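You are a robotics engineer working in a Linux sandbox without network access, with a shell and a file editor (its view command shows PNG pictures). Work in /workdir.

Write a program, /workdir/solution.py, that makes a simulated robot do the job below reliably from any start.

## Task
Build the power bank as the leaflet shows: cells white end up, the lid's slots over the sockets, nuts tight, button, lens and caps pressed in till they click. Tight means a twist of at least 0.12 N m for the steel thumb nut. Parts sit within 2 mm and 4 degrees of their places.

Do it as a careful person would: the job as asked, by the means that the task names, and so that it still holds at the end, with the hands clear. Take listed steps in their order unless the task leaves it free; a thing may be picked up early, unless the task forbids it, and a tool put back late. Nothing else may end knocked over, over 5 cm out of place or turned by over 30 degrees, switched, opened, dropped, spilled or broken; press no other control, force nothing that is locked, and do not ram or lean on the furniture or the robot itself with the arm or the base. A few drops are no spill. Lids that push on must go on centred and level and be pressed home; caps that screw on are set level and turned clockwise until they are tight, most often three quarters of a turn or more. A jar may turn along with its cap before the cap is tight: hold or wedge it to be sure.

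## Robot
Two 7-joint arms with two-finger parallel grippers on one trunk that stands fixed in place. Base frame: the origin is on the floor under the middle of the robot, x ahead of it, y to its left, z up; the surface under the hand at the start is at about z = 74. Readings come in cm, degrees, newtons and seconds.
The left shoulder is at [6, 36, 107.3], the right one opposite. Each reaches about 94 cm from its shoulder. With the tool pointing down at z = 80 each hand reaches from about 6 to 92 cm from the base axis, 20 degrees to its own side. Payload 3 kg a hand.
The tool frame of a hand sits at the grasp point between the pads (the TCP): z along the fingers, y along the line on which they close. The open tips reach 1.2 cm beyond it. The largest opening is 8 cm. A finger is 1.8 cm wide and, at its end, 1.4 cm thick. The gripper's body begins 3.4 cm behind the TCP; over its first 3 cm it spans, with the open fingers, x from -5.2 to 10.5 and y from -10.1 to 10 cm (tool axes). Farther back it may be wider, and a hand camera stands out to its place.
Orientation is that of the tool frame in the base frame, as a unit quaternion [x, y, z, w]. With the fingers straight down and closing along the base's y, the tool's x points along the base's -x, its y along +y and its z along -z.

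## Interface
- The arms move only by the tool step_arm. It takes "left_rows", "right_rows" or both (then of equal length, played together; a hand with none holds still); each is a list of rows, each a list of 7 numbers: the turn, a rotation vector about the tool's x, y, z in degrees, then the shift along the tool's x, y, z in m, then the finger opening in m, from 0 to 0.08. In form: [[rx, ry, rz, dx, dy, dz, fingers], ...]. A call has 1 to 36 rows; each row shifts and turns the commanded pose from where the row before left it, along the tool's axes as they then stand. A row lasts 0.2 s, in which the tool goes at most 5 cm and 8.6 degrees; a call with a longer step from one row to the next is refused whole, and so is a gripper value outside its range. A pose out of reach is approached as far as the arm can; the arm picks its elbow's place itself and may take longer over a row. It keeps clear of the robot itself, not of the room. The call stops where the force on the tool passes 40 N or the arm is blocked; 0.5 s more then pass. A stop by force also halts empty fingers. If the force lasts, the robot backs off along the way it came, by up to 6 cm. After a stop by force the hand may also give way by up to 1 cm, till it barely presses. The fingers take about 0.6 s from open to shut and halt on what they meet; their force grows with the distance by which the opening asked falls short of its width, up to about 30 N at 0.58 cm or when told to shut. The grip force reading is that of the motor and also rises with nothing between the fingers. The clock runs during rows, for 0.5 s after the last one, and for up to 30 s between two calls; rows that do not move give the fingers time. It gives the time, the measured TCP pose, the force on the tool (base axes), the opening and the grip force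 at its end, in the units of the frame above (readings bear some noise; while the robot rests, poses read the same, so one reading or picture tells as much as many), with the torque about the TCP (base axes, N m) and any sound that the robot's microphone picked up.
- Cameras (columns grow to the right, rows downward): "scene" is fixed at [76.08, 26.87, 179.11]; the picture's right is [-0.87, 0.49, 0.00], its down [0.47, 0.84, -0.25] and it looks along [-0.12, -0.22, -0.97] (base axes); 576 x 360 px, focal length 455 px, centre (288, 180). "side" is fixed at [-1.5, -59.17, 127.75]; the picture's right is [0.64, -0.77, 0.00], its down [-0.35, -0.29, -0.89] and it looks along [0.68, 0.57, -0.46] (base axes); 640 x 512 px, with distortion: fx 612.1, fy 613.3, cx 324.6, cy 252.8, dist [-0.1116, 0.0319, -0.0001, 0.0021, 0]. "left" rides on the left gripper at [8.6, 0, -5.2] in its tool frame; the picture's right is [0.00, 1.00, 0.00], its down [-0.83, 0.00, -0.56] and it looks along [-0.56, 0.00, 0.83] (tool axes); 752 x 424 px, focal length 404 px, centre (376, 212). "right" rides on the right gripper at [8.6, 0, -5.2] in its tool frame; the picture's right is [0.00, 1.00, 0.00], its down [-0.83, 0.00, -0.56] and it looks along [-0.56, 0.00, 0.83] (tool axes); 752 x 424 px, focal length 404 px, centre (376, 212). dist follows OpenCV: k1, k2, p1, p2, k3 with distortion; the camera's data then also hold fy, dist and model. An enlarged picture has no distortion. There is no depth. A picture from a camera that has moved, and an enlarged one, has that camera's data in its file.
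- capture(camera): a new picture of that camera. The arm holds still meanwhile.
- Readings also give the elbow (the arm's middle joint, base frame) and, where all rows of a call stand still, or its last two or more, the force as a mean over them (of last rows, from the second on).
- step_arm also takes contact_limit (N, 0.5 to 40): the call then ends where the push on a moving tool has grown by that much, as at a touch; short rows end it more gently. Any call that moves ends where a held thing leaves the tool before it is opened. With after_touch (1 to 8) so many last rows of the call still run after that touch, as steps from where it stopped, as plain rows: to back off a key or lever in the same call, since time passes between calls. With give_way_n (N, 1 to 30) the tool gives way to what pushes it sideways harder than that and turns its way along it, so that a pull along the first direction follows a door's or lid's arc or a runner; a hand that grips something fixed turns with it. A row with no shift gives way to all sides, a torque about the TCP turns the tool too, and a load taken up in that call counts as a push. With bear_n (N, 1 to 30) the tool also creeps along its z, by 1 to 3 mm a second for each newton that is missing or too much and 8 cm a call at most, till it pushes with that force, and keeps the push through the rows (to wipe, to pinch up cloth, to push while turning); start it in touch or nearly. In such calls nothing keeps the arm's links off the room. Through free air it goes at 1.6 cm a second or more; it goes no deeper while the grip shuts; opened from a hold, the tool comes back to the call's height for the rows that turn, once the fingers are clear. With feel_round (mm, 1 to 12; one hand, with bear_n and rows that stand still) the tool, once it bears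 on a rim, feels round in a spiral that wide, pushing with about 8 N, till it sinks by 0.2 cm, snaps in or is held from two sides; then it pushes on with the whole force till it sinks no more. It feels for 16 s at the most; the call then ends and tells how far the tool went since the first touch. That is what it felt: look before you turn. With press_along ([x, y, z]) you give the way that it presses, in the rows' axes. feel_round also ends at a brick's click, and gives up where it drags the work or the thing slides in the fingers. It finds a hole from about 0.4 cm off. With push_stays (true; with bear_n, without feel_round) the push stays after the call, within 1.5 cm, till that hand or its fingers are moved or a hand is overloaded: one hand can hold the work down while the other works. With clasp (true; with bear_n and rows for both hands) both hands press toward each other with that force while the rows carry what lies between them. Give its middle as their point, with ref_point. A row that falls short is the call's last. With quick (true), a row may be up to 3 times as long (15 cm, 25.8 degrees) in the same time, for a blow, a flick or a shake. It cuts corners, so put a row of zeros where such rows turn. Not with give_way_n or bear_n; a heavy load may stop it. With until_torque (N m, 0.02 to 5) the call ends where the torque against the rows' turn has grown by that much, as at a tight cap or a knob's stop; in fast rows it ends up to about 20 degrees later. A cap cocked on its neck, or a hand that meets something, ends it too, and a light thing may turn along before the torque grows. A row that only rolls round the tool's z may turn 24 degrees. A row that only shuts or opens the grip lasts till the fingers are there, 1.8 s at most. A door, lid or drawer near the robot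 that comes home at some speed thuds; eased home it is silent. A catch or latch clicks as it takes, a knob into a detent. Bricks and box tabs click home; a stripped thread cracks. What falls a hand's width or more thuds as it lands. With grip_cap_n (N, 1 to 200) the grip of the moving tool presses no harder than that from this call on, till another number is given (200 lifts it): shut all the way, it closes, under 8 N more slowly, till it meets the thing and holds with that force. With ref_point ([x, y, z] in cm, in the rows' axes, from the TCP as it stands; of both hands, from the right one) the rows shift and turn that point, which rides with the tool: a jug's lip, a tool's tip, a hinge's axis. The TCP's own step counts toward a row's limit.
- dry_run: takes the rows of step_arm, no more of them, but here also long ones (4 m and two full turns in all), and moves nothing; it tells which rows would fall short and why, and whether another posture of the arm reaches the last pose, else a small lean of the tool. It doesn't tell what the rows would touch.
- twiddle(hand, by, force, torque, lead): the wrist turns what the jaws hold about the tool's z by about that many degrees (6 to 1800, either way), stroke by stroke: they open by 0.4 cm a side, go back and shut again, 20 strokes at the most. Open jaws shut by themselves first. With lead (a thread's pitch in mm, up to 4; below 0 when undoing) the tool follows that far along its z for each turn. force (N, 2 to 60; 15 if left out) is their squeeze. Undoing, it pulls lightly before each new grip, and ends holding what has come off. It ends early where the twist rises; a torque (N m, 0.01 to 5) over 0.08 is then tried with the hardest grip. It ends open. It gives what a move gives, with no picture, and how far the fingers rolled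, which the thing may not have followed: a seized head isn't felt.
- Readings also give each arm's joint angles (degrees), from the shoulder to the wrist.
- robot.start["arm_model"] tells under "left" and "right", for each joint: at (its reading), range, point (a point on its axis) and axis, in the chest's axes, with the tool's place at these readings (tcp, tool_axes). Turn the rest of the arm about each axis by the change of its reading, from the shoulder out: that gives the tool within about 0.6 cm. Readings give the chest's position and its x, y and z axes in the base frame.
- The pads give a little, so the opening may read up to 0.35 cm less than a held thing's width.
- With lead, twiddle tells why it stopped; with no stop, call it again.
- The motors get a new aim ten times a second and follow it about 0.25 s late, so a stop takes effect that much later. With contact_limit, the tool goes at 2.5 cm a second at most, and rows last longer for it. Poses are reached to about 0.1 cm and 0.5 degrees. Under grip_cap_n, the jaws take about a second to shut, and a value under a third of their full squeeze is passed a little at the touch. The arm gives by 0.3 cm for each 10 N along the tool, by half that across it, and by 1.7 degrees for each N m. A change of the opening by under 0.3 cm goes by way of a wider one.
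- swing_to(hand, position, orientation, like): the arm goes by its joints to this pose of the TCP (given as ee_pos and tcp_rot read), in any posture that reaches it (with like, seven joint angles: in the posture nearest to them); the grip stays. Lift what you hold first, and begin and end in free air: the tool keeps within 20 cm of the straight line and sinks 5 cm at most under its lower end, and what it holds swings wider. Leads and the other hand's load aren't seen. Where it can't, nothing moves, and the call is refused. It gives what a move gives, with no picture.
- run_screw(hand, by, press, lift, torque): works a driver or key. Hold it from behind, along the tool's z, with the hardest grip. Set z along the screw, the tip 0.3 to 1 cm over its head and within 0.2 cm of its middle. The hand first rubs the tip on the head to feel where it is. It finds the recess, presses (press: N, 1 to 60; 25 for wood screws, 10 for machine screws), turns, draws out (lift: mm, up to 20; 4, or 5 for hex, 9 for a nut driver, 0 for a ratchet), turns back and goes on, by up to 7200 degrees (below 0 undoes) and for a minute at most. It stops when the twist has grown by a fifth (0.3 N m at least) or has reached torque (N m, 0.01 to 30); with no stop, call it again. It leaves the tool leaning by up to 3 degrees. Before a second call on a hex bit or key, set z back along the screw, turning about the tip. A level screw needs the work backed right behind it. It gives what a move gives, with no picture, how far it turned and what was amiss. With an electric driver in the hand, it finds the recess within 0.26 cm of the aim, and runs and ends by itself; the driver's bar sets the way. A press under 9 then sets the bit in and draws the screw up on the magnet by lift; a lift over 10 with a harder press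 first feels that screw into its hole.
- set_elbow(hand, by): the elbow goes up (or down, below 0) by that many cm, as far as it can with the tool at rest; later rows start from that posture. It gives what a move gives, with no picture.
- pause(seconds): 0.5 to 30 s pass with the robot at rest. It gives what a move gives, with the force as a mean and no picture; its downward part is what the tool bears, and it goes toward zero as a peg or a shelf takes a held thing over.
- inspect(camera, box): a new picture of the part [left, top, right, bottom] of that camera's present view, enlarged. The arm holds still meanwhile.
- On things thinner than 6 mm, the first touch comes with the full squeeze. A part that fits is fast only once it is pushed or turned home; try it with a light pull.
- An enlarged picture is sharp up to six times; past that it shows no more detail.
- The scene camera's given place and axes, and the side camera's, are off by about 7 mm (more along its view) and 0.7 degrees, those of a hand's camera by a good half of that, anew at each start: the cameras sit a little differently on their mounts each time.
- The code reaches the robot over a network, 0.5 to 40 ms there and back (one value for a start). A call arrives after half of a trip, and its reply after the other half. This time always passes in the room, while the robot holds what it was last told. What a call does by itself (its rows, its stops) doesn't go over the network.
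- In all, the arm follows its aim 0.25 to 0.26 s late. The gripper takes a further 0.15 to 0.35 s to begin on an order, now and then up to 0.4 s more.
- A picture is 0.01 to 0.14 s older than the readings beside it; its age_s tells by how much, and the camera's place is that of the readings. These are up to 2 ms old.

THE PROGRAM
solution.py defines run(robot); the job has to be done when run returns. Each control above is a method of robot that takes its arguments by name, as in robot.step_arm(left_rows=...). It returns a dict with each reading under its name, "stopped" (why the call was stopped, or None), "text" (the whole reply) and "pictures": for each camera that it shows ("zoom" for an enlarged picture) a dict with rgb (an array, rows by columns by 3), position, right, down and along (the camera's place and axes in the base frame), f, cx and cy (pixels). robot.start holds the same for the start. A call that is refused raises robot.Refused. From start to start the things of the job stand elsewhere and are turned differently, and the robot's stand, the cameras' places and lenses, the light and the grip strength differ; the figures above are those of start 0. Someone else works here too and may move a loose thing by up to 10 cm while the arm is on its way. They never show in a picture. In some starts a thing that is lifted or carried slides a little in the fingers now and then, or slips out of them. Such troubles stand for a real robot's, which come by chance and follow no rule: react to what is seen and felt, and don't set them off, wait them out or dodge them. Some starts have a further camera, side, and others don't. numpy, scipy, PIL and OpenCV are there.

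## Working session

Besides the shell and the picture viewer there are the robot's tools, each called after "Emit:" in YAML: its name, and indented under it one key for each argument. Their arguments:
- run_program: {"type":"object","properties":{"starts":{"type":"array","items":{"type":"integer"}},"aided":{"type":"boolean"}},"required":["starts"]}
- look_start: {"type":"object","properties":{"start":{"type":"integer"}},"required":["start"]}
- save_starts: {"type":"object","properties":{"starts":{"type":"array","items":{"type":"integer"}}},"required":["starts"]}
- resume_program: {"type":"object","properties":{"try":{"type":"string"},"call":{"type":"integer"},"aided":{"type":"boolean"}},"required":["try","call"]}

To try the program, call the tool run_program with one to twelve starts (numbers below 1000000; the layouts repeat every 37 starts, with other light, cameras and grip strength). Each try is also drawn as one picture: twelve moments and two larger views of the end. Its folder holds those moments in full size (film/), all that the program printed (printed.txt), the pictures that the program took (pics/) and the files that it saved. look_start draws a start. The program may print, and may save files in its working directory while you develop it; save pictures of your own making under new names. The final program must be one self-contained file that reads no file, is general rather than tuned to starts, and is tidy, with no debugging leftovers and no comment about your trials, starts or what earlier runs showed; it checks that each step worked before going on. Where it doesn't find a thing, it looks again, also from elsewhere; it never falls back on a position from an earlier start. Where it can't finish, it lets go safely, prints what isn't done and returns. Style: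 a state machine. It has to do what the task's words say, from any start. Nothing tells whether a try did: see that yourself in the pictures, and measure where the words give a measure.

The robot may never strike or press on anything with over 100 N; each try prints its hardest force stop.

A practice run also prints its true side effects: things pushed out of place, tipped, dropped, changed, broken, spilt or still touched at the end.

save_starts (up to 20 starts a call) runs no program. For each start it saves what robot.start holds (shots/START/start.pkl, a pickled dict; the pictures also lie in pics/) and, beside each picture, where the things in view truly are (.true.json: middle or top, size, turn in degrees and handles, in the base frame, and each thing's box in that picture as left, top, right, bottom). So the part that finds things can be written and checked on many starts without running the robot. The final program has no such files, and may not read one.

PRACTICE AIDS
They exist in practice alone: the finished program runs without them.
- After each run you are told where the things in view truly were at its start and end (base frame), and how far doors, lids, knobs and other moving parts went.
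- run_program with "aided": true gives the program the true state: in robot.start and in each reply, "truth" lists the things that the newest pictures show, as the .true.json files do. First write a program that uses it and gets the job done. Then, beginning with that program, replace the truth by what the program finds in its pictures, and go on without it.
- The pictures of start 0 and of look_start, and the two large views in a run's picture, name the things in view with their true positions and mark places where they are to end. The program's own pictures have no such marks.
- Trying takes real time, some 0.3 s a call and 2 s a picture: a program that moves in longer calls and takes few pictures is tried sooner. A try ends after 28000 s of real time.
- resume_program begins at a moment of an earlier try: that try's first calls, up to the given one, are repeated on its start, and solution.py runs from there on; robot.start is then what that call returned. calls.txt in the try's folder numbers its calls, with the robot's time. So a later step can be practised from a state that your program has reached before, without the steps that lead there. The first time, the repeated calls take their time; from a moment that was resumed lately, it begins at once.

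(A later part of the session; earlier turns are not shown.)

```bash
cd /workdir; cat src/k_job.py
```

```text
# ----------------------------------------------------------------------------------------------
# The job, as a state machine: each state is a method that returns the next one
# ----------------------------------------------------------------------------------------------

MAX_SETBACKS, MAX_MOVES = 7, 24         # for one step of the leaflet
TOUCH, GENTLE_GRIP, GRIP = 4.0, 4.0, 25.0   # N
TIGHT, FIRM = 0.14, 0.22                # N m: the twist that a nut must take, and the one tried on top of it
NUDGES = [(0, 0), (0, 0), (0, 0.09), (0, -0.09), (0.09, 0), (-0.09, 0), (0.12, 0.12), (-0.12, -0.12)]


class Job(Workplace):
    def __init__(self, robot):
        super().__init__(robot)
        self.steps = list(STEPS)
        self.pictures = []
        self.move = None            # the one being made
        self.last_hold = None       # the kind's hold that was last taken; it grows dearer if it leads nowhere
        self.tally = Counter()      # of setbacks, moves and tries in the present step
        self.trouble = None
        self.flaws = []
        self.datum = None           # the pose in which the step's place is given: the base's, or as the lid has settled

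    @property
    def step(self):
        return self.steps[0]

    @property
    def place(self):
        return self.datum @ shift(*self.step.place)

    def run(self):
        state = self.survey
        while state:
            try:
                state = state()
            except Rethink:
                state = self.plan if state in (self.pick, self.hand_over, self.put_down, self.drag, self.carry) else state
            except (Setback, self.rig.robot.Refused) as trouble:
                self.trouble = trouble
                self.tally["setbacks"] += 1
                if state in (self.pick, self.hand_over):
                    self.move.hold.cost += 1.5      # so that another hold is tried
                state = self.recover if self.tally["setbacks"] <= MAX_SETBACKS + 3 else self.report

    # Looking

    def survey(self):
        for hand in self.rig.hands if self.bench else []:
            self.park(hand)
        self.pictures = self.photograph_table()
        return self.take_stock if self.bench else self.calibrate

    def calibrate(self):
        views = [wide for _, wide, _ in self.pictures]
        rough = find_furniture(views, views, BASE, range(-180, 0, 10))
        if rough is None:
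            raise Setback("the base is not to be seen")
        bases = [self.calibrate_camera(hand, rough) for hand in self.rig.hands]
        if any(base is None for base in bases) or distance(bases[0][:3, 3], bases[1][:3, 3]) > 0.2:
            raise Setback("the cameras don't agree on the base")
        self.datum = bases[0] @ twist(untwist(inverse(bases[0]) @ bases[1]) / 2)
        self.bench = Bench(self.datum)
        for hand, wide, quarters in self.pictures:
            for view in (wide, *quarters):
                view.set_mount(hand.mount)
        return self.take_stock

    def take_stock(self):
        fallen_in = [Part(step.kind, raised(self.place, 0.7 * step.stand * step.kind.small))
                     for step in self.steps[:1] if self.tally["setbacks"]]
        self.bench.take_stock([wide for _, wide, _ in self.pictures], [v for *_, views in self.pictures for v in views], fallen_in)
        self.pictures = []
        return self.choose

    def choose(self):
        if not self.steps:
            return self.finish
        if self.bench.suspect():
            return self.examine
        if self.looks["survey"] < 3 and any(map(self.bench.missing, KINDS)):
            return self.survey
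        wanted = [part for part in self.bench.loose if part.kind is self.step.kind]
        if not wanted:
            raise Setback(f"no {self.step.kind.name} is to be seen")
        for part in wanted:
            if part.sits_at(self.place) and not part.kind.small:        # it has fallen into its place
                self.bench.loose.remove(part)
                return self.tick_off(part)
            if part.sits_at(self.place, self.step.entry, 12) and part.kind.small and self.tally["returns"] < 2:
                self.bench.loose.remove(part)
                return self.go_back
        return self.plan

    def examine(self):
        """Has a close look at something that may be a part."""
        suspect = best = self.bench.suspect()
        views = []
        for _ in range(2):
            if more := self.close_views(best, suspect):
                views += more
                best = self.bench.identify(views, suspect)
                best.sure = best.score > 0.6 - 0.02 * self.tally["setbacks"] and colour_match(views, best, self.bench.things(but=suspect)) > 0.3
            if not 0.35 < best.score < 0.8:
                break
        self.bench.replace(suspect, best if best.sure else None)
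        return self.choose

    def plan(self):
        self.tally["moves"] += 1
        if self.tally["moves"] > MAX_MOVES:
            self.trouble = Setback(f"the {self.step.kind.name} doesn't get to its place")
            return self.give_up
        route = next_route(self.rig, self.bench, self.steps, self.datum, self.held)
        if not route:
            self.trouble = Setback(f"there is no way to get the {self.step.kind.name} to its place")
            if self.held:
                return self.let_go
            raise self.trouble
        self.move = route[0]
        return getattr(self, self.move.name)

    # Getting hold of a part

    def hover(self):
        """Goes over the move's part and has a last look at it. Returns the tool pose to go down to."""
        move = self.move
        hand, part = move.hand, move.part
        self.park(self.rig.other(hand))
        self.travel(hand, hover_over(move.tool), move.tool, opening=max(move.opening, 3.0))
        views, screens = [hand.zoom(part.skin, 0.8)], self.bench.things(but=part)
        seen = fit_part(views, part.kind, part.pose, 0.25, screens)
        for guess in sweep(views, part.kind.shape, [part.pose], 1.0, 0.08, 2) if seen.score < 0.65 else []:
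            shifted = fit_part(views, part.kind, guess, 0.15, screens)
            seen = shifted if shifted.score > seen.score + 0.15 else seen
        if part.kind is not CHARGER:        # it shows only its edge from here
            seen = right_way_round(views, seen, screens)
        if seen.score < 0.42:
            self.bench.loose.remove(part)
            raise Setback(f"the {part.kind.name} is not where it was seen")
        if turn_between(seen.pose, part.pose) > 60 or distance(seen.middle, part.middle) > 0.35:
            part.pose = seen.pose
            raise Rethink(f"the {part.kind.name} lies otherwise than it was thought to")
        if part.kind.symmetry == ROUND and abs(part.pose[2, 2]) > 0.99:
            seen.pose = placed(part.pose, seen.pose[:3, 3])
        tool, part.pose = seen.pose @ inverse(part.pose) @ move.tool, seen.pose
        hand.opening = move.opening
        hand.settle(hover_over(tool), within=0.12)
        return tool

    def pick(self):
        hand, part, slide = self.move.hand, self.move.part, self.move.slide
        tool = self.hover()
        self.bench.loose.remove(part)
        thin = part.kind in (CHARGER, SOCKET_BOARD) and part.middle[2] < self.bench.levels(part.foot, 0)[0] + 0.7
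        way_in = [shift(*-slide) @ pose for pose in (hover_over(tool), tool)] if slide.any() else [raised(tool, 0.5)]
        touched = (hand.move(*way_in, pace=0.5, rest=0, contact_limit=TOUCH)
                   or hand.settle(raised(tool, -0.3 * thin), pace=0.2 - 0.1 * thin, within=0.07, contact_limit=TOUCH - 2 * thin))
        try:
            if touched and (hand.pose[2, 3] > tool[2, 3] + 0.25 or distance(hand.pose[:2, 3], tool[:2, 3]) > 0.6):
                raise Setback(f"the {hand.name} hand met something on its way down to the {part.kind.name}")
            self.take(hand, part, self.move.result.hold)
        except Setback:
            hand.move(shift(*-slide) @ hand.aim, pace=0.5, rest=0)
            raise
        gripped, load = hand.aim, hand.load
        stopped = hand.move(raised(gripped, 1.2), pace=0.4, rest=0)
        if hand.load > max(load, 0) + TOUCH and not stopped:
            hand.move(gripped, pace=0.3, contact_limit=3 * TOUCH)
            self.release(self.move.opening)
            stopped = "it is fast to something"
        if stopped := stopped or hand.move(hover_over(tool), pace=2, rest=0):
            raise Setback(f"the {part.kind.name} didn't come along: {stopped}")
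        return self.plan

    def take(self, hand, part, hold):
        """Shuts the fingers on a part and takes note of the hold."""
        opening = hand.opening
        for _ in range(2 * part.kind.small):
            hand.grip(GRIP if self.held else GENTLE_GRIP)       # a hard pinch on an edge would flick a loose part away
            if hold.rough or hand.width < hold.width + 0.25:
                break
            hand.move(opening=opening, rest=3)                  # the fingers have caught the head along with the neck
            hand.move(shift(*-0.12 * part.pose[:3, 2]) @ hand.aim, rest=2)
        hand.grip(GRIP)
        if not (0.2 if hold.rough else hold.width - 0.35) < hand.width < 1.05 * hold.width + 0.2:
            hand.move(opening=opening, rest=3)
            raise Setback(f"the {hand.name} hand didn't get hold of the {part.kind.name}")
        grip = inverse(part.pose) @ hand.pose
        meant = min((t @ hold.grip for t in part.kind.turns), key=lambda meant: turn_between(meant, grip))
        off = untwist(inverse(meant) @ grip)
        width = round(hand.width + 0.1, 1) if hold.rough else hold.width
        self.held = Held(hand, part.kind, replace(hold, grip=meant @ twist(off * [1, 0, 1, 0, 1, 0]), width=width))
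        self.rig.drops, self.tally["measures"], self.last_hold = 0, 0, self.move.hold

    def measure(self):
        """Shows the held part to the other hand's camera."""
        hand, helper = self.held.hand, self.rig.other(self.held.hand)
        self.tally["measures"] += 1
        self.park(helper)
        self.travel(hand, pointing(MEETING_POINT + 4 * EZ, tipped(-90 * hand.side, 45), 20 * hand.side))
        self.travel(helper, helper.seeing(self.held.part.middle, 21, tipped(90 * hand.side, 42), 90 * hand.side), opening=MAX_OPENING)
        measured = self.measure_hold(helper)
        self.park(helper)
        self.trouble = Setback(f"the {self.held.kind.name} is not to be made out in the fingers")
        return self.plan if measured else self.let_go

    def hand_over(self):
        move = self.move
        giver, taker, width = self.held.hand, move.hand, self.held.hold.width
        self.park(taker)
        self.travel(giver, move.part.pose @ self.held.hold.grip)
        self.travel(taker, move.tool @ shift(0, 0, -11), move.tool, opening=max(move.opening, 3.0))
        taker.move(move.tool @ shift(0, 0, -4), pace=2, rest=2)
        try:
            self.measure_hold(taker)
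            part = self.held.part
            tool = part.pose @ inverse(move.part.pose) @ move.tool
            if distance(tool[:3, 3], move.tool[:3, 3]) < 1.5 and turn_between(tool, move.tool) < 8:
                taker.opening = move.opening
                taker.settle(tool @ shift(0, 0, -2.5), pace=1, within=0.15)
                touched = taker.settle(tool, pace=0.25, contact_limit=TOUCH - 1)
                if touched and apply(inverse(tool), taker.pose[:3, 3])[2] < -0.25:
                    raise Setback(f"the hands met before the {part.kind.name} was between the fingers")
                self.take(taker, part, move.result.hold)
                giver.move(opening=width + 1.2, rest=3)
        finally:
            free = self.rig.other(self.held.hand)
            free.move(free.aim @ shift(0, 0, -1.5), pace=0.5, rest=0)
            free.move(free.aim @ shift(0, 0, -9), rest=0)
        self.park(free)
        return self.plan

    def put_down(self):
        move, held = self.move, self.held
        hand = move.hand
        self.park(self.rig.other(hand))
        self.travel(hand, raised(move.tool, 3), move.tool)
        if not self.still_held():
            raise Setback(f"the {held.kind.name} has left the {hand.name} hand")
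        if self.tally["measures"] < 2 and not held.hold.rough and self.has_slid():
            return self.measure
        doubt = 1.8 if held.hold.rough else 0.6
        if not hand.move(raised(move.tool, doubt), pace=0.5, rest=0, contact_limit=TOUCH):
            hand.move(raised(move.tool, move.rise - 0.25), pace=0.1, contact_limit=TOUCH - 1.5)
        early = hand.pose[2, 3] > move.tool[2, 3] + doubt
        if self.rig.drops or (early and not self.bench.strangers):      # twice over, it is the part that hangs lower
            self.bench.strangers.append((Shape().block(0, 0, 0, 8, 8, 8), shift(*move.part.middle[:2], TABLE)))
            raise Setback(f"the {held.kind.name} didn't get down to the table")
        move.part.sure &= not early
        move.part.pose = shift(*(hand.pose - move.tool)[:2, 3]) @ move.part.pose
        self.bench.loose.append(move.part)
        self.release(move.opening)
        return self.choose

    def release(self, opening, rise=4.0):
        hand, self.held = self.held.hand, None
        hand.move(opening=opening, rest=3)
        hand.move(raised(hand.aim, 1.0), pace=0.5, rest=0)
        hand.move(raised(hand.aim, rise - 1.0), pace=1.5, rest=2)

    def drag(self):
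        move = self.move
        hand, part = move.hand, move.part
        tool = self.hover()
        self.bench.loose.remove(part)
        if not hand.move(raised(tool, 1.5), pace=0.5, rest=0, contact_limit=TOUCH):
            hand.move(raised(tool, -0.8), pace=0.15, contact_limit=TOUCH - 1)
        if hand.pose[2, 3] > tool[2, 3] + 0.6:
            raise Setback(f"the {hand.name} hand met something on its way down to the {part.kind.name}")
        hand.bear(6, shift(*move.slide) @ hand.aim, pace=0.4)
        hand.move(raised(hand.aim, 5), pace=1.5)
        leeway = (0.25 if part.kind.small else 0.15) * np.linalg.norm(move.slide)
        self.bench.loose.append(Part(part.kind, shift(*0.85 * move.slide) @ part.pose, 1.0, leeway=leeway))
        return self.choose

    # Putting a part in its place

    def carry(self):
        """Takes the held part over its place."""
        move = self.move
        clear = max(table_relief(self.bench.things()).intrusion(move.part.skin, 0.5), self.step.entry, move.rise) + 1.2
        self.park(self.rig.other(move.hand))
        self.travel(move.hand, raised(move.tool, clear), raised(move.tool, move.rise))
        if self.tally["measures"] < 2 and self.has_slid():
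            return self.measure
        return self.enter

    def enter(self):
        """Lowers the part into its place, and draws back a little to try anew where it meets a rim."""
        step, held, move = self.step, self.held, self.move
        hand, foot, start = held.hand, apply(inverse(held.hold.grip), (0, 0, 0)), held.hand.aim
        tool = shift(*self.datum[:3, :2] @ NUDGES[self.tally["entries"] % len(NUDGES)]) @ move.tool
        near, low = max(step.entry, move.rise) + 0.15, max(move.rise + 0.12, step.stand)

        def height():
            return hand.pose[2, 3] - tool[2, 3]

        self.rig.clicks = 0
        if height() > near + 2:
            hand.settle(placed(tool, (*tool[:2, 3], start[2, 3])), foot, within=0.08)
        for _ in range(3):
            if hand.settle(raised(tool, near), foot, pace=0.5, contact_limit=TOUCH) and height() > near + 0.3:
                break
            touched = hand.move(raised(tool, move.rise or -0.25), pace=0.15 if near - move.rise < 3 else 0.3, contact_limit=TOUCH)
            if held.kind in PLUGS and low < height() < step.entry + 0.1 and self.still_held():
                hand.bear(9, rest=3, feel_round=2)
            if not self.still_held():
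                raise Setback(f"the {held.kind.name} has left the {hand.name} hand")
            if not touched or height() < low:
                if held.kind is NUT:
                    return self.tighten
                self.release(move.opening)
                return self.press if held.kind in PLUGS else self.check
            near = height() + 0.25
            hand.move(raised(hand.aim, 0.25), pace=0.25, rest=0)
        self.tally["entries"] += 1
        hand.move(placed(hand.aim, (*hand.aim[:2, 3], start[2, 3])), pace=0.5, rest=0)
        if self.tally["entries"] % len(NUDGES) == 0:
            self.trouble = Setback(f"the {held.kind.name} doesn't go into its place")
            return self.let_go
        return self.measure if self.tally["entries"] % 3 == 1 else self.plan

    def go_back(self):
        """Takes an empty hand to a nut or a plug that stands in its place, but is not fast."""
        self.tally["returns"] += 1
        planner = Planner(self.rig, self.bench.things(), self.step.kind, self.step, self.place)
        move = self.move = planner.plainest_seat
        if move is None:
            raise Setback(f"no hand gets to the {self.step.kind.name}'s place")
        self.park(self.rig.other(move.hand))
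        self.travel(move.hand, raised(move.tool, 4.5), move.tool, opening=move.opening)
        self.rig.clicks = 0
        if self.step.kind in PLUGS:
            return self.press
        move.hand.settle(raised(move.tool, 0.5), pace=0.25, contact_limit=TOUCH)
        return self.tighten

    def in_place(self, views, target):
        """The part as the views show it about its place, free in height; None if it is not there."""
        screens = self.bench.fixed()
        pose = fit_pose(views, target.kind.shape, target.pose, [0.06, 0.06, 0.25, 1.5, 1.5, 1.5], 0.25, screens,
                        about=placed(self.datum, target.pose[:3, 3]))
        seen = Part(target.kind, pose, support(views, target.kind.shape, pose, screens, 0.04))
        return seen if seen.score > 0.35 else None

    def tighten(self):
        """Runs the nut down its stud till it is tight."""
        hand, target = self.move.hand, self.move.part
        self.held, nut = None, raised(target.pose, 0.4)
        for bout in range(7):
            if hand.twiddle(1500 if bout else 700, TIGHT):
                self.tally["fast"] = hand.twiddle(60, FIRM) or hand.twiddle(60, TIGHT)
            if self.tally["fast"] or not (seen := self.in_place([hand.zoom(target.skin, 1.0)], Part(NUT, nut))):
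                break
            nut = placed(nut, (*nut[:2, 3], seen.pose[2, 3]))
            hand.settle(pointing(nut[:3, 3] + (0.4 + FINGER_TIP) * EZ, -EZ, tool_yaw(hand.aim)), pace=0.2, contact_limit=TOUCH)
        hand.move(raised(hand.aim, 4), pace=1, rest=2)
        return self.check

    def press(self):
        """Presses a plug home with the shut fingertips."""
        hand, target = self.move.hand, self.move.part
        top = (*target.pose[:2, 3], target.skin[:, 2].max() + FINGER_TIP)
        tool = min((pointing(top, -EZ, yaw_of(self.datum) + yaw) for yaw in (0, 180)), key=lambda tool: abs(hand.roll(tool)))
        tool = leaned_out(hand, tool, 14) if hand.stretch(tool) > MAX_STRETCH - 1 else tool
        if not (self.rig.clicks or hand.reaches(tool) or self.tally["returns"]):
            return self.go_back
        if not self.rig.clicks and self.in_place([hand.zoom(target.skin, 0.8)], target):
            hand.move(raised(tool, 3.5), rest=0)
            hand.grip(20)
            hand.settle(raised(tool, 0.9), pace=1, within=0.1)
            for force in (5, 14, 22, 30):
                if not self.rig.clicks and (force == 5 or hand.pose[2, 3] < tool[2, 3] + 0.5):
                    hand.move(raised(tool, -0.04 * force - 0.3), pace=0.08, contact_limit=force)
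            self.tally["fast"] = hand.pose[2, 3] < tool[2, 3] + 0.12
            hand.move(raised(tool, 4), pace=1.5, rest=2, opening=4.0)
        self.tally["fast"] |= self.rig.clicks > 0
        return self.check

    def check(self):
        """Looks whether the part just put in is in its place. If not, it counts as loose again."""
        hand, target = self.move.hand, self.move.part
        seen = self.in_place([hand.zoom(target.skin, 0.8)], target)
        if not (seen and seen.sits_at(target.pose)):
            seen = self.in_place(self.close_views(target), target)
        if seen and (seen.sits_at(target.pose) or (target.kind in PLUGS and self.rig.clicks)):
            if target.kind is NUT and not self.tally["fast"]:
                self.flaws.append("a nut is down, but the fingers slip on it before it is shown to be tight")
            if target.kind not in PLUGS or self.tally["fast"]:
                return self.tick_off(seen)
        self.tally["setbacks"] += 1
        self.trouble = Setback(f"the {target.kind.name} doesn't sit as it should")
        self.bench.loose.append(Part(target.kind, (seen or target).pose, 1.0, leeway=0.5))
        return self.choose if self.tally["setbacks"] <= MAX_SETBACKS else self.give_up

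    def tick_off(self, part):
        """Counts the step as done with this part, and returns the next state."""
        self.bench.built.append(part if part.kind is LID else Part(part.kind, self.place))
        self.steps.pop(0)
        self.tally.clear()
        for hand in self.rig.hands:
            hand.barred.clear()
        return self.find_lid if self.steps and self.step.kind is BUTTON else self.choose

    def find_lid(self):
        """Measures where the nuts have fixed the lid, whose holes the plugs go by."""
        lid = next(part for part in self.bench.built if part.kind is LID)
        screens = [part.body for part in self.bench.built if part.kind is NUT]
        for _ in range(3):
            views = self.close_views(lid)
            pose = fit_pose(views, LID.shape, lid.pose, [0.1, 0.1, 0.1, 0.1, 0.1, 1], 0.15, screens)
            if support(views, LID.shape, pose, screens) > 0.5:
                lid.pose, self.datum = pose, pose @ shift(0, 0, -LID_SEAT)
                break
        return self.choose

    # Setbacks, and the end

    def recover(self):
        if self.held and not self.still_held():
            self.held = None
        for hand in self.rig.hands:
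            if hand.aim[2, 3] < CLEAR_HEIGHT + 2:
                hand.move(at_least(hand.aim, CLEAR_HEIGHT + 2), pace=2)
        if self.tally["setbacks"] > MAX_SETBACKS:
            return self.give_up
        return self.plan if self.held else self.survey

    def let_go(self):
        """Sets the held part down as it hangs, on a bare patch of the table."""
        hand, kind = self.held.hand, self.held.kind
        self.last_hold.cost += 2
        spot, _ = Planner(self.rig, self.bench.things(), kind).free_site
        self.park(self.rig.other(hand))
        upright = pointing((*spot, TABLE + 4 + kind.size), -EZ, hand.heading(spot) - 45 * hand.side)
        self.travel(hand, upright)
        hand.move(placed(upright, (*spot, TABLE + FINGER_TIP - 0.2)), pace=0.3, contact_limit=TOUCH - 1)
        self.release(min(hand.width + 1.4, MAX_OPENING), 10)
        raise self.trouble

    def give_up(self):
        self.tally["setbacks"] = max(self.tally["setbacks"], MAX_SETBACKS)
        return self.let_go if self.held else self.finish

    def finish(self):
        for hand in self.rig.hands:
            self.park(hand)
        return self.report

    def report(self):
        if self.steps:
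            left = Counter(step.kind.name for step in self.steps)
            print(f"Stopped because {self.trouble}. Not put in: {', '.join(f'{n} x {name}' for name, n in left.items())}.")
        for flaw in self.flaws:
            print(f"Not sure to be done: {flaw}.")
        if not self.steps and not self.flaws:
            print("The power bank is built.")


def run(robot):
    Job(robot).run()
```

```bash
cd /workdir; cat src/j_looking.py src/f_kinds.py
```

```text
# ----------------------------------------------------------------------------------------------
# Moving about over the table, and looking at it
# ----------------------------------------------------------------------------------------------

SURVEY_STOPS = [(47, 19, -29), (65, 17, -29), (83, 17, -28)]     # x, and y for the left and the right camera
SURVEY_SHIFTS = [(0, 0), (-4, 7), (5, -9), (-4, -6), (3, 12)]
CALIBRATION_VIEWS = [(175, 80, 27, 5), (90, 56, 27, 0), (0, 56, 28, 11), (0, 35, 32, 0), (-45, 56, 27, 0)]
SWING_SAG = 5.0
SLIDES = (0.0, 0.35, -0.35, 0.7, 1.05, 1.4, 1.75, 2.1)      # how far a part may have slid out of the fingers
SWIVELS = [shift(0.4), shift(-0.4), *(shift(0, 0, dz) @ turn(EY, sign * pitch)
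                                      for pitch in (8, 17, 28, 42) for dz in (0, 0.5) for sign in (1, -1))]


class Setback(Exception):
    """Something didn't go as planned."""


class Rethink(Setback):
    """No harm is done, but the plan doesn't hold: an arm can't reach a pose, or a part lies otherwise than was thought."""


class Workplace:
    def __init__(self, robot):
        self.rig = Rig(robot)
        self.bench = None
        self.held = None
        self.headroom = 0.0         # grows when a hand meets something on its way
        self.looks = Counter()      # how often each sort of look was taken, so that the next is from elsewhere

    def crossing_height(self, hand, goal):
        """The height at which a hand, and what it holds, can cross over to the goal."""
        relief = table_relief(self.bench.things() if self.bench else [])
        own, floor = finger_points(0.0, MAX_OPENING)[::5], CLEAR_HEIGHT
        if self.held and self.held.hand is hand:
            own, floor = np.vstack([own, apply(inverse(self.held.hold.grip), self.held.kind.shape.skin)]), LOW_HEIGHT
        start, end = (placed(pose, (*pose[:2, 3], floor)) for pose in (hand.aim, goal))
        return self.headroom + floor + max(relief.shortfall(np.vstack([body_points(hand, pose), apply(pose, own)]), floor)
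                                           for pose in [start, *hand.line(start, end, pace=3, degrees=15)])

    def travel(self, hand, goal, *beyond, opening=None):
        """Takes a hand up, across and down to the goal, if it reaches that and the poses beyond."""
        pace = 3 if self.held and self.held.hand is hand else 4.8
        height, stopped = self.crossing_height(hand, goal), None
        start, end = (at_least(pose, height + SWING_SAG) for pose in (hand.aim, goal))
        if (via := hand.past_tangle([start, *hand.line(start, end)])) is not None:
            stopped = (start[2, 3] > hand.aim[2, 3] and hand.move(start, pace=pace, rest=0)) or hand.swing(via)
        way = [at_least(hand.aim, height), at_least(goal, height), goal]
        if not stopped and not hand.can_go(*way, *beyond):
            last = [goal, *beyond][-1]
            trouble = Rethink if hand.reaches(last) else Setback
            hand.barred.append(last)
            raise trouble(f"the {hand.name} hand doesn't get to {last[:3, 3].round()}")
        if stopped := stopped or hand.move(*way, rest=2, pace=pace, opening=opening):
            self.headroom = min(self.headroom + 3 * ("force" in stopped), 9)
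            raise Setback(f"the {hand.name} hand was stopped on its way: {stopped}")

    def park(self, hand):
        home = pointing((42, 48 * hand.side, 108))
        if distance(hand.aim[:3, 3], home[:3, 3]) > 1:
            self.travel(hand, home)

    def photograph_table(self):
        """Pictures of the whole table from above, as (hand, wide view, its four quarters enlarged)."""
        dx, dy = SURVEY_SHIFTS[self.looks["survey"] % len(SURVEY_SHIFTS)]
        self.looks["survey"] += 1
        pictures = []
        for x, *ys in SURVEY_STOPS:
            ways = {}
            for hand, y in zip(self.rig.hands, ys):
                hand.opening = MAX_OPENING
                goal = hand.seeing((x + dx, y + dy, TABLE), 46, tipped(0, 34.3), 180)
                ways[hand] = hand.way(at_least(hand.aim, 110), goal) + [goal] * 2
            self.rig.play(ways)
            for hand in self.rig.hands:
                size = hand.picture_size
                corners = [size * (a, b) for a in (0, 0.44) for b in (0, 0.44)]
                pictures.append((hand, hand.picture(), [hand.picture(np.r_[c, c + 0.56 * size]) for c in corners]))
        return pictures

    def calibrate_camera(self, hand, base):
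        """Finds a camera's true mount from views of the base. Returns the base's pose, or None if they don't agree."""
        def viewpoint(lean, azimuth, elevation, away, aside):
            yaw, target = -hand.side * azimuth, apply(base, (0, 0, 3)) + aside * hand.side * EY
            direction = leaning(tipped(hand.heading(target), lean))[:3, :3] @ tipped(yaw, 56 - elevation)
            return hand.seeing(target, away, direction, yaw)

        self.park(self.rig.other(hand))
        views, swerve = [], 20 * (self.looks[hand] % 3)
        self.looks[hand] += 1
        for azimuth, *rest in CALIBRATION_VIEWS:
            for lean, more in itertools.product((0, 12, 24), (0, 15, -15, 30, -30)):
                if hand.reaches(pose := viewpoint(lean, azimuth - swerve * np.sign(azimuth) + more, *rest)):
                    with suppress(Rethink):
                        self.travel(hand, pose, opening=4)
                        views.append(hand.zoom(apply(base, BASE.skin), 1.0))
                        break
        if len(views) < 4:
            return None
        fingers = [(hand.picture(np.tile(hand.picture_size, 2) * (0.266, 0.533, 0.734, 1)), finger_edges(hand.width))]
        base, mount = rough_mount(views, BASE, base, hand.mount)
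        base, mount = fit_mount(views, fingers, BASE, base, STANDING, mount, 0.2)
        if support(views, BASE, base) < 0.5:
            return None
        hand.mount = mount
        return base

    def viewpoints(self, part, things):
        """A free hand and two poses from which its camera sees a part well among these things, from different sides."""
        relief, options = table_relief(things), []
        offset = 11 * self.looks["close"] % 30
        self.looks["close"] += 1
        for hand, lean, yaw in itertools.product(self.rig.hands, (0, 15, 30), range(offset, 360, 30)):
            pose = at_least(hand.seeing(part.middle, 24 + 0.2 * lean, tipped(hand.heading(part.middle), lean), yaw), CLEAR_HEIGHT + 1.5)
            if hand.reaches(pose) and relief.intrusion(body_points(hand, pose), 2) < -2:
                eye = (pose @ hand.mount)[:3, 3]
                cost = (part.hidden(eye, things) + 0.004 * abs(angle_between(eye - part.middle, EZ) - 36)
                        + 0.004 * abs(hand.stretch(pose) - 52) + 0.0005 * abs(hand.roll(pose))
                        + 0.001 * distance(pose[:3, 3], hand.aim[:3, 3]))
                options.append((cost, hand, pose, eye - part.middle))
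        if not options:
            return None, []
        _, hand, first, sight = min(options, key=lambda option: option[0])
        second = min((option for option in options if option[1] is hand),
                     key=lambda option: option[0] + 0.02 * abs(angle_between(option[3], sight) - 47))[2]
        return hand, [first, second]

    def close_views(self, part, alias=None):
        """Two enlarged pictures of a part. `alias` stands for the same thing among the bench's loose parts."""
        hand, poses = self.viewpoints(part, self.bench.things(but=alias or part))
        views = []
        for pose in poses:
            self.park(self.rig.other(hand))
            self.travel(hand, pose, opening=MAX_OPENING)
            views.append(hand.zoom(part.skin, 1.2 + part.leeway))
            views[-1].balance(self.bench.things())
        return views

    def still_held(self):
        """Whether the held part is in the fingers, as far as they can tell."""
        return not self.rig.drops and self.held.hand.width > 0.5 * self.held.hold.width - 0.15

    def fits_in_hand(self, *helpers):
        """Fits the held part where it is thought to be, then as it may have slid. Yields (support, pose)."""
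        hand, part = self.held.hand, self.held.part
        if not self.still_held():
            raise Setback(f"the {part.kind.name} has left the {hand.name} hand")
        views = [camera.zoom(part.skin, 0.9) for camera in (hand, *helpers)]
        screens, pads = [(finger_solids(hand.width), hand.pose)], hand.pose @ shift(0, 0, 0.6)
        axis = self.held.hold.grip[2, :3] * math.copysign(1, self.held.hold.grip[2, 2])
        ways = [EZ, axis] if 0.5 < axis[2] < 0.99 else [EZ]
        changes = [shift(*slide * way) for slide in SLIDES for way in ways[:2 if slide else 1]] + SWIVELS
        guesses = [(pads @ change, [0.15, 0.04, 0.2, 2, 5, 2], 0.25) for change in changes]
        for moved, spread, reach in [(pads, [0.03, 0.03, 0.03, 0.7, 0.7, 0.7], 0.06), *guesses]:
            pose = fit_pose(views, part.kind.shape, moved @ inverse(pads) @ part.pose, spread, reach, screens, about=moved)
            yield all_round_support(views, part.kind.shape, pose, screens), pose

    def has_slid(self):
        """Whether the hand's own camera shows the held part elsewhere than it is thought to be."""
        fits = self.fits_in_hand()
        as_thought, _ = next(fits)
        return as_thought < 0.4 or (as_thought < 0.78 and any(score > as_thought + 0.2 for score, _ in fits))

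    def measure_hold(self, helper):
        """Measures with both hands' cameras how the held part sits in the fingers. Returns whether it could."""
        held, best = self.held, (0.45, None)
        for fit in itertools.islice(self.fits_in_hand(helper), 1, None):
            best = max(best, fit, key=lambda pair: pair[0])
            if best[0] > 0.85:
                break
        if best[1] is not None:
            grip = inverse(best[1]) @ held.hand.pose
            coaxial = np.linalg.norm(grip[:2, 3]) < 0.2 and angle_between(grip[:3, 2], -EZ) < 5
            held.hold = replace(held.hold, grip=grip, seats=held.hold.seats and (coaxial or held.kind is not NUT))
        return best[1] is not None
# ----------------------------------------------------------------------------------------------
# The kinds of part: how each looks, how it can lie and how it can be held
# ----------------------------------------------------------------------------------------------

UPRIGHT, INVERTED, ON_SIDE, KEELED, ON_END = np.eye(4), turn(EX, 180), turn(EX, 90), turn(EX, 56), turn(EY, 90)
SLIGHT_TILTS = (0, 7, -7, 15, -15)
TILTS = (*SLIGHT_TILTS, 28, -28, 40, -40)
STEEP_TILTS = (56, -56, 72, -72, 90, -90)


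@dataclass(eq=False)
class Hold:
    grip: np.ndarray        # the tool's pose in the part's frame
    width: float
    cost: float
    seats: bool = False     # whether the part may be put in its place from this hold
    lay: np.ndarray = None  # given for a rough hold: the way in which the part lay

    @property
    def rough(self):
        """Whether the part may have turned in the fingers, so that it can only be set down again."""
        return self.lay is not None


def holds(tips, width, tilt=0, spin=0, cost=0.0, seats=False):
    """The fingertips' middle at a point, closing along y (before the spin), tilted from straight down.

    There are two such holds, with the camera on either side.
    """
    grip = turn(EZ, spin) @ shift(*tips) @ turn(EY, -tilt) @ DOWN @ shift(0, 0, -FINGER_TIP)
    return [Hold(grip @ turn(EZ, roll), width, cost, seats) for roll in (0, 180)]


def from_above(lowest, width, tilts=(0,), along=0.0, cost=0.0, seats=(0,), spin=0):
    """Holds in which the fingers reach down to a height. Tilted pads are set so that their lower corner grips."""
    found = []
    for tilt in tilts:
        angle = abs(tilt)
        corner = FINGER_HALF_WIDTH * math.cos(math.radians(angle))
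        forward = min(0.015 * angle, corner) if angle <= 45 else corner + 0.45 * (angle - 45) / 45
        found += holds((along + math.copysign(forward, tilt), 0, lowest + FINGER_HALF_WIDTH * math.sin(math.radians(angle))),
                       width, tilt, spin, cost + min(angle, 45) / 25 + abs(along) / 4, tilt in seats)
    return found


def from_below(highest, width, tilts=(0,), along=0.0, cost=0.0, spin=0):
    return [Hold(INVERTED @ hold.grip, width, hold.cost)
            for hold in from_above(-highest, width, tilts, along, cost, spin=spin)]


def by_the_neck(length, width, cost=0.0, spin=0):
    """Holds on the narrow lower end of a nut or a plug. From the side, a pad's edge may catch the head instead."""
    return [hold for tilts, along, risk in ((TILTS, 0, 0), (STEEP_TILTS, 0, 8), ((0,), 0.35, 0.2), ((0,), -0.35, 0.2))
            for hold in from_below(length - 0.1 - 0.005 * risk, width, tilts, along, cost + risk, spin)]


def by_the_head(lowest, width, seats=TILTS, cost=0.0, spin=0):
    """Holds on the wide upper end. The shallow ones leave more room for another hand."""
    shallow = from_above(lowest + 0.2, width, (0, 28, -28, 40, -40), 0, cost + 1.5, (), spin)
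    return shallow + [hold for tilts, along in ((TILTS + STEEP_TILTS, 0), ((0,), 0.35), ((0,), -0.35))
                      for hold in from_above(lowest, width, tilts, along, cost + abs(along), seats, spin)]


def charger_holds():
    """Pinches on the charging board's edges, and spans across its face."""
    def turned(rotation, found):
        return [replace(hold, grip=shift(0, 0, 3) @ rotation @ hold.grip, seats=False) for hold in found]

    slants = (0, 15, -15, 28, -28)
    found = [hold for along in (0, 1.2, -1.2) for hold in from_above(5.28, 0.15, slants, along, abs(along), slants)]
    for angle, along in itertools.product((90, 180), (0, 1.7, -1.7)):
        found += turned(turn(EY, angle), from_above(2.15, 0.15, (0, 28, -28, 50, -50), along, 0.5))
    for (angle, width), along in itertools.product(((0, 6.0), (90, 5.78)), (0, 1.9, -1.9)):
        found += turned(turn(EY, angle) @ ON_SIDE, from_above(-0.38, width, (0, 15, -15), along, 0.5 + angle / 90))
    return found


@dataclass(eq=False)
class Kind:
    name: str
    shape: Shape
    count: int
    colour: tuple           # Lab
    colour_spread: tuple
    symmetry: int           # the least turn about its z after which it is the same
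    rests: list             # the ways in which it can lie
    parks: list             # those in which it stays when it is put down
    holds: list
    reversible: bool = False    # whether it is the same upside down

    @property
    def middle(self):
        return self.shape.ball[0]

    @cached_property
    def size(self):
        return float(np.ptp(self.shape.skin, axis=0).max())

    @cached_property
    def breadth(self):
        return float(np.ptp(self.shape.skin, axis=0)[:2].min() if self.size > 2 else self.size)

    @property
    def small(self):
        return self.size < 2

    @cached_property
    def turns(self):
        turns = [turn(EZ, angle) for angle in range(0, 360, self.symmetry)]
        return turns + [self.end_for_end @ t for t in turns if self.reversible]

    @cached_property
    def end_for_end(self):
        return shift(0, 0, 2 * self.middle[2]) @ INVERTED

    @cached_property
    def mistakes(self):
        """The turns that change it, though they leave its outline much the same."""
        skin, found = self.shape.skin, [UPRIGHT]
        pivot = shift(*self.middle[:2], skin[:, 2].mean())
        for rotation in [] if self.small else Rotation.create_group("O").as_matrix():
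            turned = pivot @ frame((0, 0, 0), rotation[:, 2], rotation[:, 0]) @ inverse(pivot)
            alike = np.abs(np.ptp(apply(turned, skin), axis=0) - np.ptp(skin, axis=0)).max() < 0.3
            if alike and all(turn_between(known @ t, turned) > 1 for known in found for t in self.turns):
                found.append(turned)
        return found[1:]

    @cached_property
    def attitudes(self):
        """Turns spread over all the ways in which its outline can be turned, finest for the heading of a slender part."""
        extent = np.ptp(self.shape.skin, axis=0)
        step, spin_step, first = (7.5, 30, ON_END if extent.argmax() == 0 else UPRIGHT) if self.size > 3 * np.median(extent) \
            else (15, 15, UPRIGHT) if self.small else (11.25, 12, UPRIGHT)
        return [turn(EZ, heading) @ turn(EY, pitch) @ turn(EZ, spin) @ first for pitch in np.arange(0, 181 if self.small else 91, step)
                for heading in np.linspace(0, 360, max(1, round(360 / step * math.sin(math.radians(pitch)))), endpoint=False)
                for spin in range(0, min(self.symmetry, 180), spin_step)]

    def yaws(self, rest, step):
        """The headings in which it looks different when it lies that way."""
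        period = self.symmetry if abs(rest[2, 2]) > 0.999 else 360
        return np.linspace(0, period, max(1, round(period / step)) if period > ROUND else 1, endpoint=False)

    def resting(self, rest, x, y, level, yaw=0.0):
        """The pose in which it lies that way on a level, with its middle over x and y."""
        pose = rest @ shift(*-self.middle)
        return flat(x, y, level - apply(pose, self.shape.skin)[:, 2].min(), yaw) @ pose

    def likeness(self, colours):
        return np.exp(-0.5 * (((colours - np.float32(self.colour)) / np.float32(self.colour_spread)) ** 2).sum(-1))


ROUND = 15
BOTH_WAYS, ALL_WAYS = [UPRIGHT, INVERTED], [UPRIGHT, INVERTED, ON_SIDE, KEELED]
CELL = Kind("cell", cell_shape(), 8, (50, -30, 18), (25, 10, 10), ROUND, [UPRIGHT, ON_SIDE], [UPRIGHT],
            from_above(4.8, 1.82, (*TILTS, 50, -50), seats=SLIGHT_TILTS) + from_above(5.35, 1.82, cost=0.8)
            + from_below(1.7, 1.82, TILTS, cost=0.5)
            + [hold for z in (1.0, 2.2, 3.2, 4.6, 5.5) for slant in (0, 15, -15, 30, -30, -43)
               for hold in holds((0.78 - FINGER_HALF_WIDTH * math.sin(math.radians(abs(slant))), 0, z), 1.82, 90 + slant,
                                 cost=1.0 + abs(z - 3) / 5)])
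CHARGER = Kind("charging board", charger_shape(), 1, (31, 10, -29), (18, 7, 10), 180, [UPRIGHT, ON_SIDE], [], charger_holds())
BAR = Kind("contact bar", bar_shape(), 2, (41, 42, 23), (18, 10, 9), 180, BOTH_WAYS, BOTH_WAYS,
           [hold for along in (0, 1.2, -1.2, 2.3, -2.3, 3.2, -3.2) for tilts in [(0, 14, -14, 28, -28)]
            for hold in from_above(0.15, 2.2, tilts, along) + from_below(0.72, 2.2, tilts, along)
            + from_above(0.35, 2.2, along=along, cost=0.3)]
           + [Hold(shift(0, 0, 0.43) @ ON_SIDE @ hold.grip, hold.width, hold.cost)      # as it stands on a long edge
              for along in (0, 2.3, -2.3) for hold in from_above(0.0, 0.86, (0, 28, -28), along, 3.0)])
SOCKET_BOARD = Kind("socket board", socket_board_shape(), 1, (36, -24, 11), (12, 7, 7), 360, BOTH_WAYS, [],
                    from_above(-0.6, 5.0) + from_above(0.3, 3.0, (0, 15, -15), cost=1.5, spin=90)
                    + [hold for along in (2.3, -2.3) for hold in from_below(0.6, 5.0, (0, 15, -15), along)])
SLEEVE = Kind("sleeve", sleeve_shape(), 1, (30, 0, -19), (18, 6, 8), 180, [UPRIGHT, ON_SIDE, ON_END], [UPRIGHT],
              from_above(5.6, 5.97, TILTS, seats=SLIGHT_TILTS)
              + [hold for wall, spin in ((2.9, 0), (4.7, 90)) for tilt in (*TILTS, 51, -51)
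                 for hold in holds((0.018 * tilt, wall, 6.2 + 0.007 * abs(tilt)), 0.2, tilt, spin, 1.5 + abs(tilt) / 25)], reversible=True)
LID = Kind("lid", lid_shape(), 1, (58, 0, -4), (12, 4, 4), 360, BOTH_WAYS, BOTH_WAYS,
           from_above(-0.4, 6.0) + [hold for along in (0, 2.2, -2.2) for hold in
                                    from_above(0.12, 6.0, (0, 15, -15), along, 0.6) + from_below(0.58, 6.0, along=along)])
NUT = Kind("nut", nut_shape(), 2, (72, 0, 0), (30, 5, 5), ROUND, ALL_WAYS, BOTH_WAYS,
           from_above(0.2, 1.8, TILTS) + from_above(0.55, 1.8, cost=0.3) + by_the_head(0.55, 1.8, (), 0.5)
           + by_the_neck(0.38, 1.12))
BUTTON = Kind("button", plug_shape(0.346, 0.647, 1.35, 0.6), 1, (45, 33, 42), (20, 10, 12), ROUND, ALL_WAYS, [INVERTED],
              by_the_head(0.69, 1.3) + by_the_neck(0.59, 0.69))
LENS = Kind("lens", plug_shape(0.498, 0.8, 1.5, 0.57), 1, (75, -1, 7), (22, 5, 5), ROUND, ALL_WAYS, BOTH_WAYS,
            by_the_head(0.69, 1.6) + by_the_neck(0.59, 1.0))
CAP = Kind("cap", cap_shape(), 2, (16, 0, 0), (12, 7, 7), 180, [*ALL_WAYS, ON_END], BOTH_WAYS,
           by_the_head(0.72, 0.97) + by_the_head(0.72, 1.58, cost=0.6, spin=90)
           + by_the_neck(0.637, 0.46) + by_the_neck(0.637, 1.22, 0.3, 90))
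KINDS = [CELL, CHARGER, BAR, SOCKET_BOARD, SLEEVE, LID, NUT, BUTTON, LENS, CAP]
PLUGS = [BUTTON, LENS, CAP]


@dataclass(eq=False)
class Part:
    kind: Kind
    pose: np.ndarray
    score: float = 0.0          # the share of its edges that were seen
    evidence: float = 0.0       # how many more of them than chance would give
    sure: bool = False          # whether it is known well enough to be gripped
    leeway: float = 0.0         # how much farther than usual it may be from that pose
    doomed: bool = None         # whether the finished bank would leave no room to grip it, once that is worked out

    @property
    def body(self):
        return self.kind.shape, self.pose

    @property
    def middle(self):
        return apply(self.pose, self.kind.middle)

    @property
    def skin(self):
        return apply(self.pose, self.kind.shape.skin)

    @property
    def foot(self):
        return np.r_[self.middle[:2], self.skin[:, 2].min()]

    def sits_at(self, place, height=0.17, lean=3.5):
        """Whether it has this pose, or one that is the same by its symmetry, as exactly as the job asks."""
        off = self.middle - apply(place, self.kind.middle)
        pose = min((self.pose @ t for t in self.kind.turns), key=lambda pose: turn_between(pose, place))
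        return (np.abs(off[:2]).max() < 0.135 + 0.01 * lean and -0.17 - 0.13 * self.kind.small < off[2] < height
                and angle_between(pose[:3, 2], place[:3, 2]) < lean and turn_between(pose, place) < lean + 5.5)

    def hidden(self, eye, things):
        """The share of it that these things hide from an eye."""
        points = self.skin[::1 + len(self.kind.shape.skin) // 40]
        return 1 - in_sight(points + 0.25 * EZ, eye, things, 0.2).mean()
```

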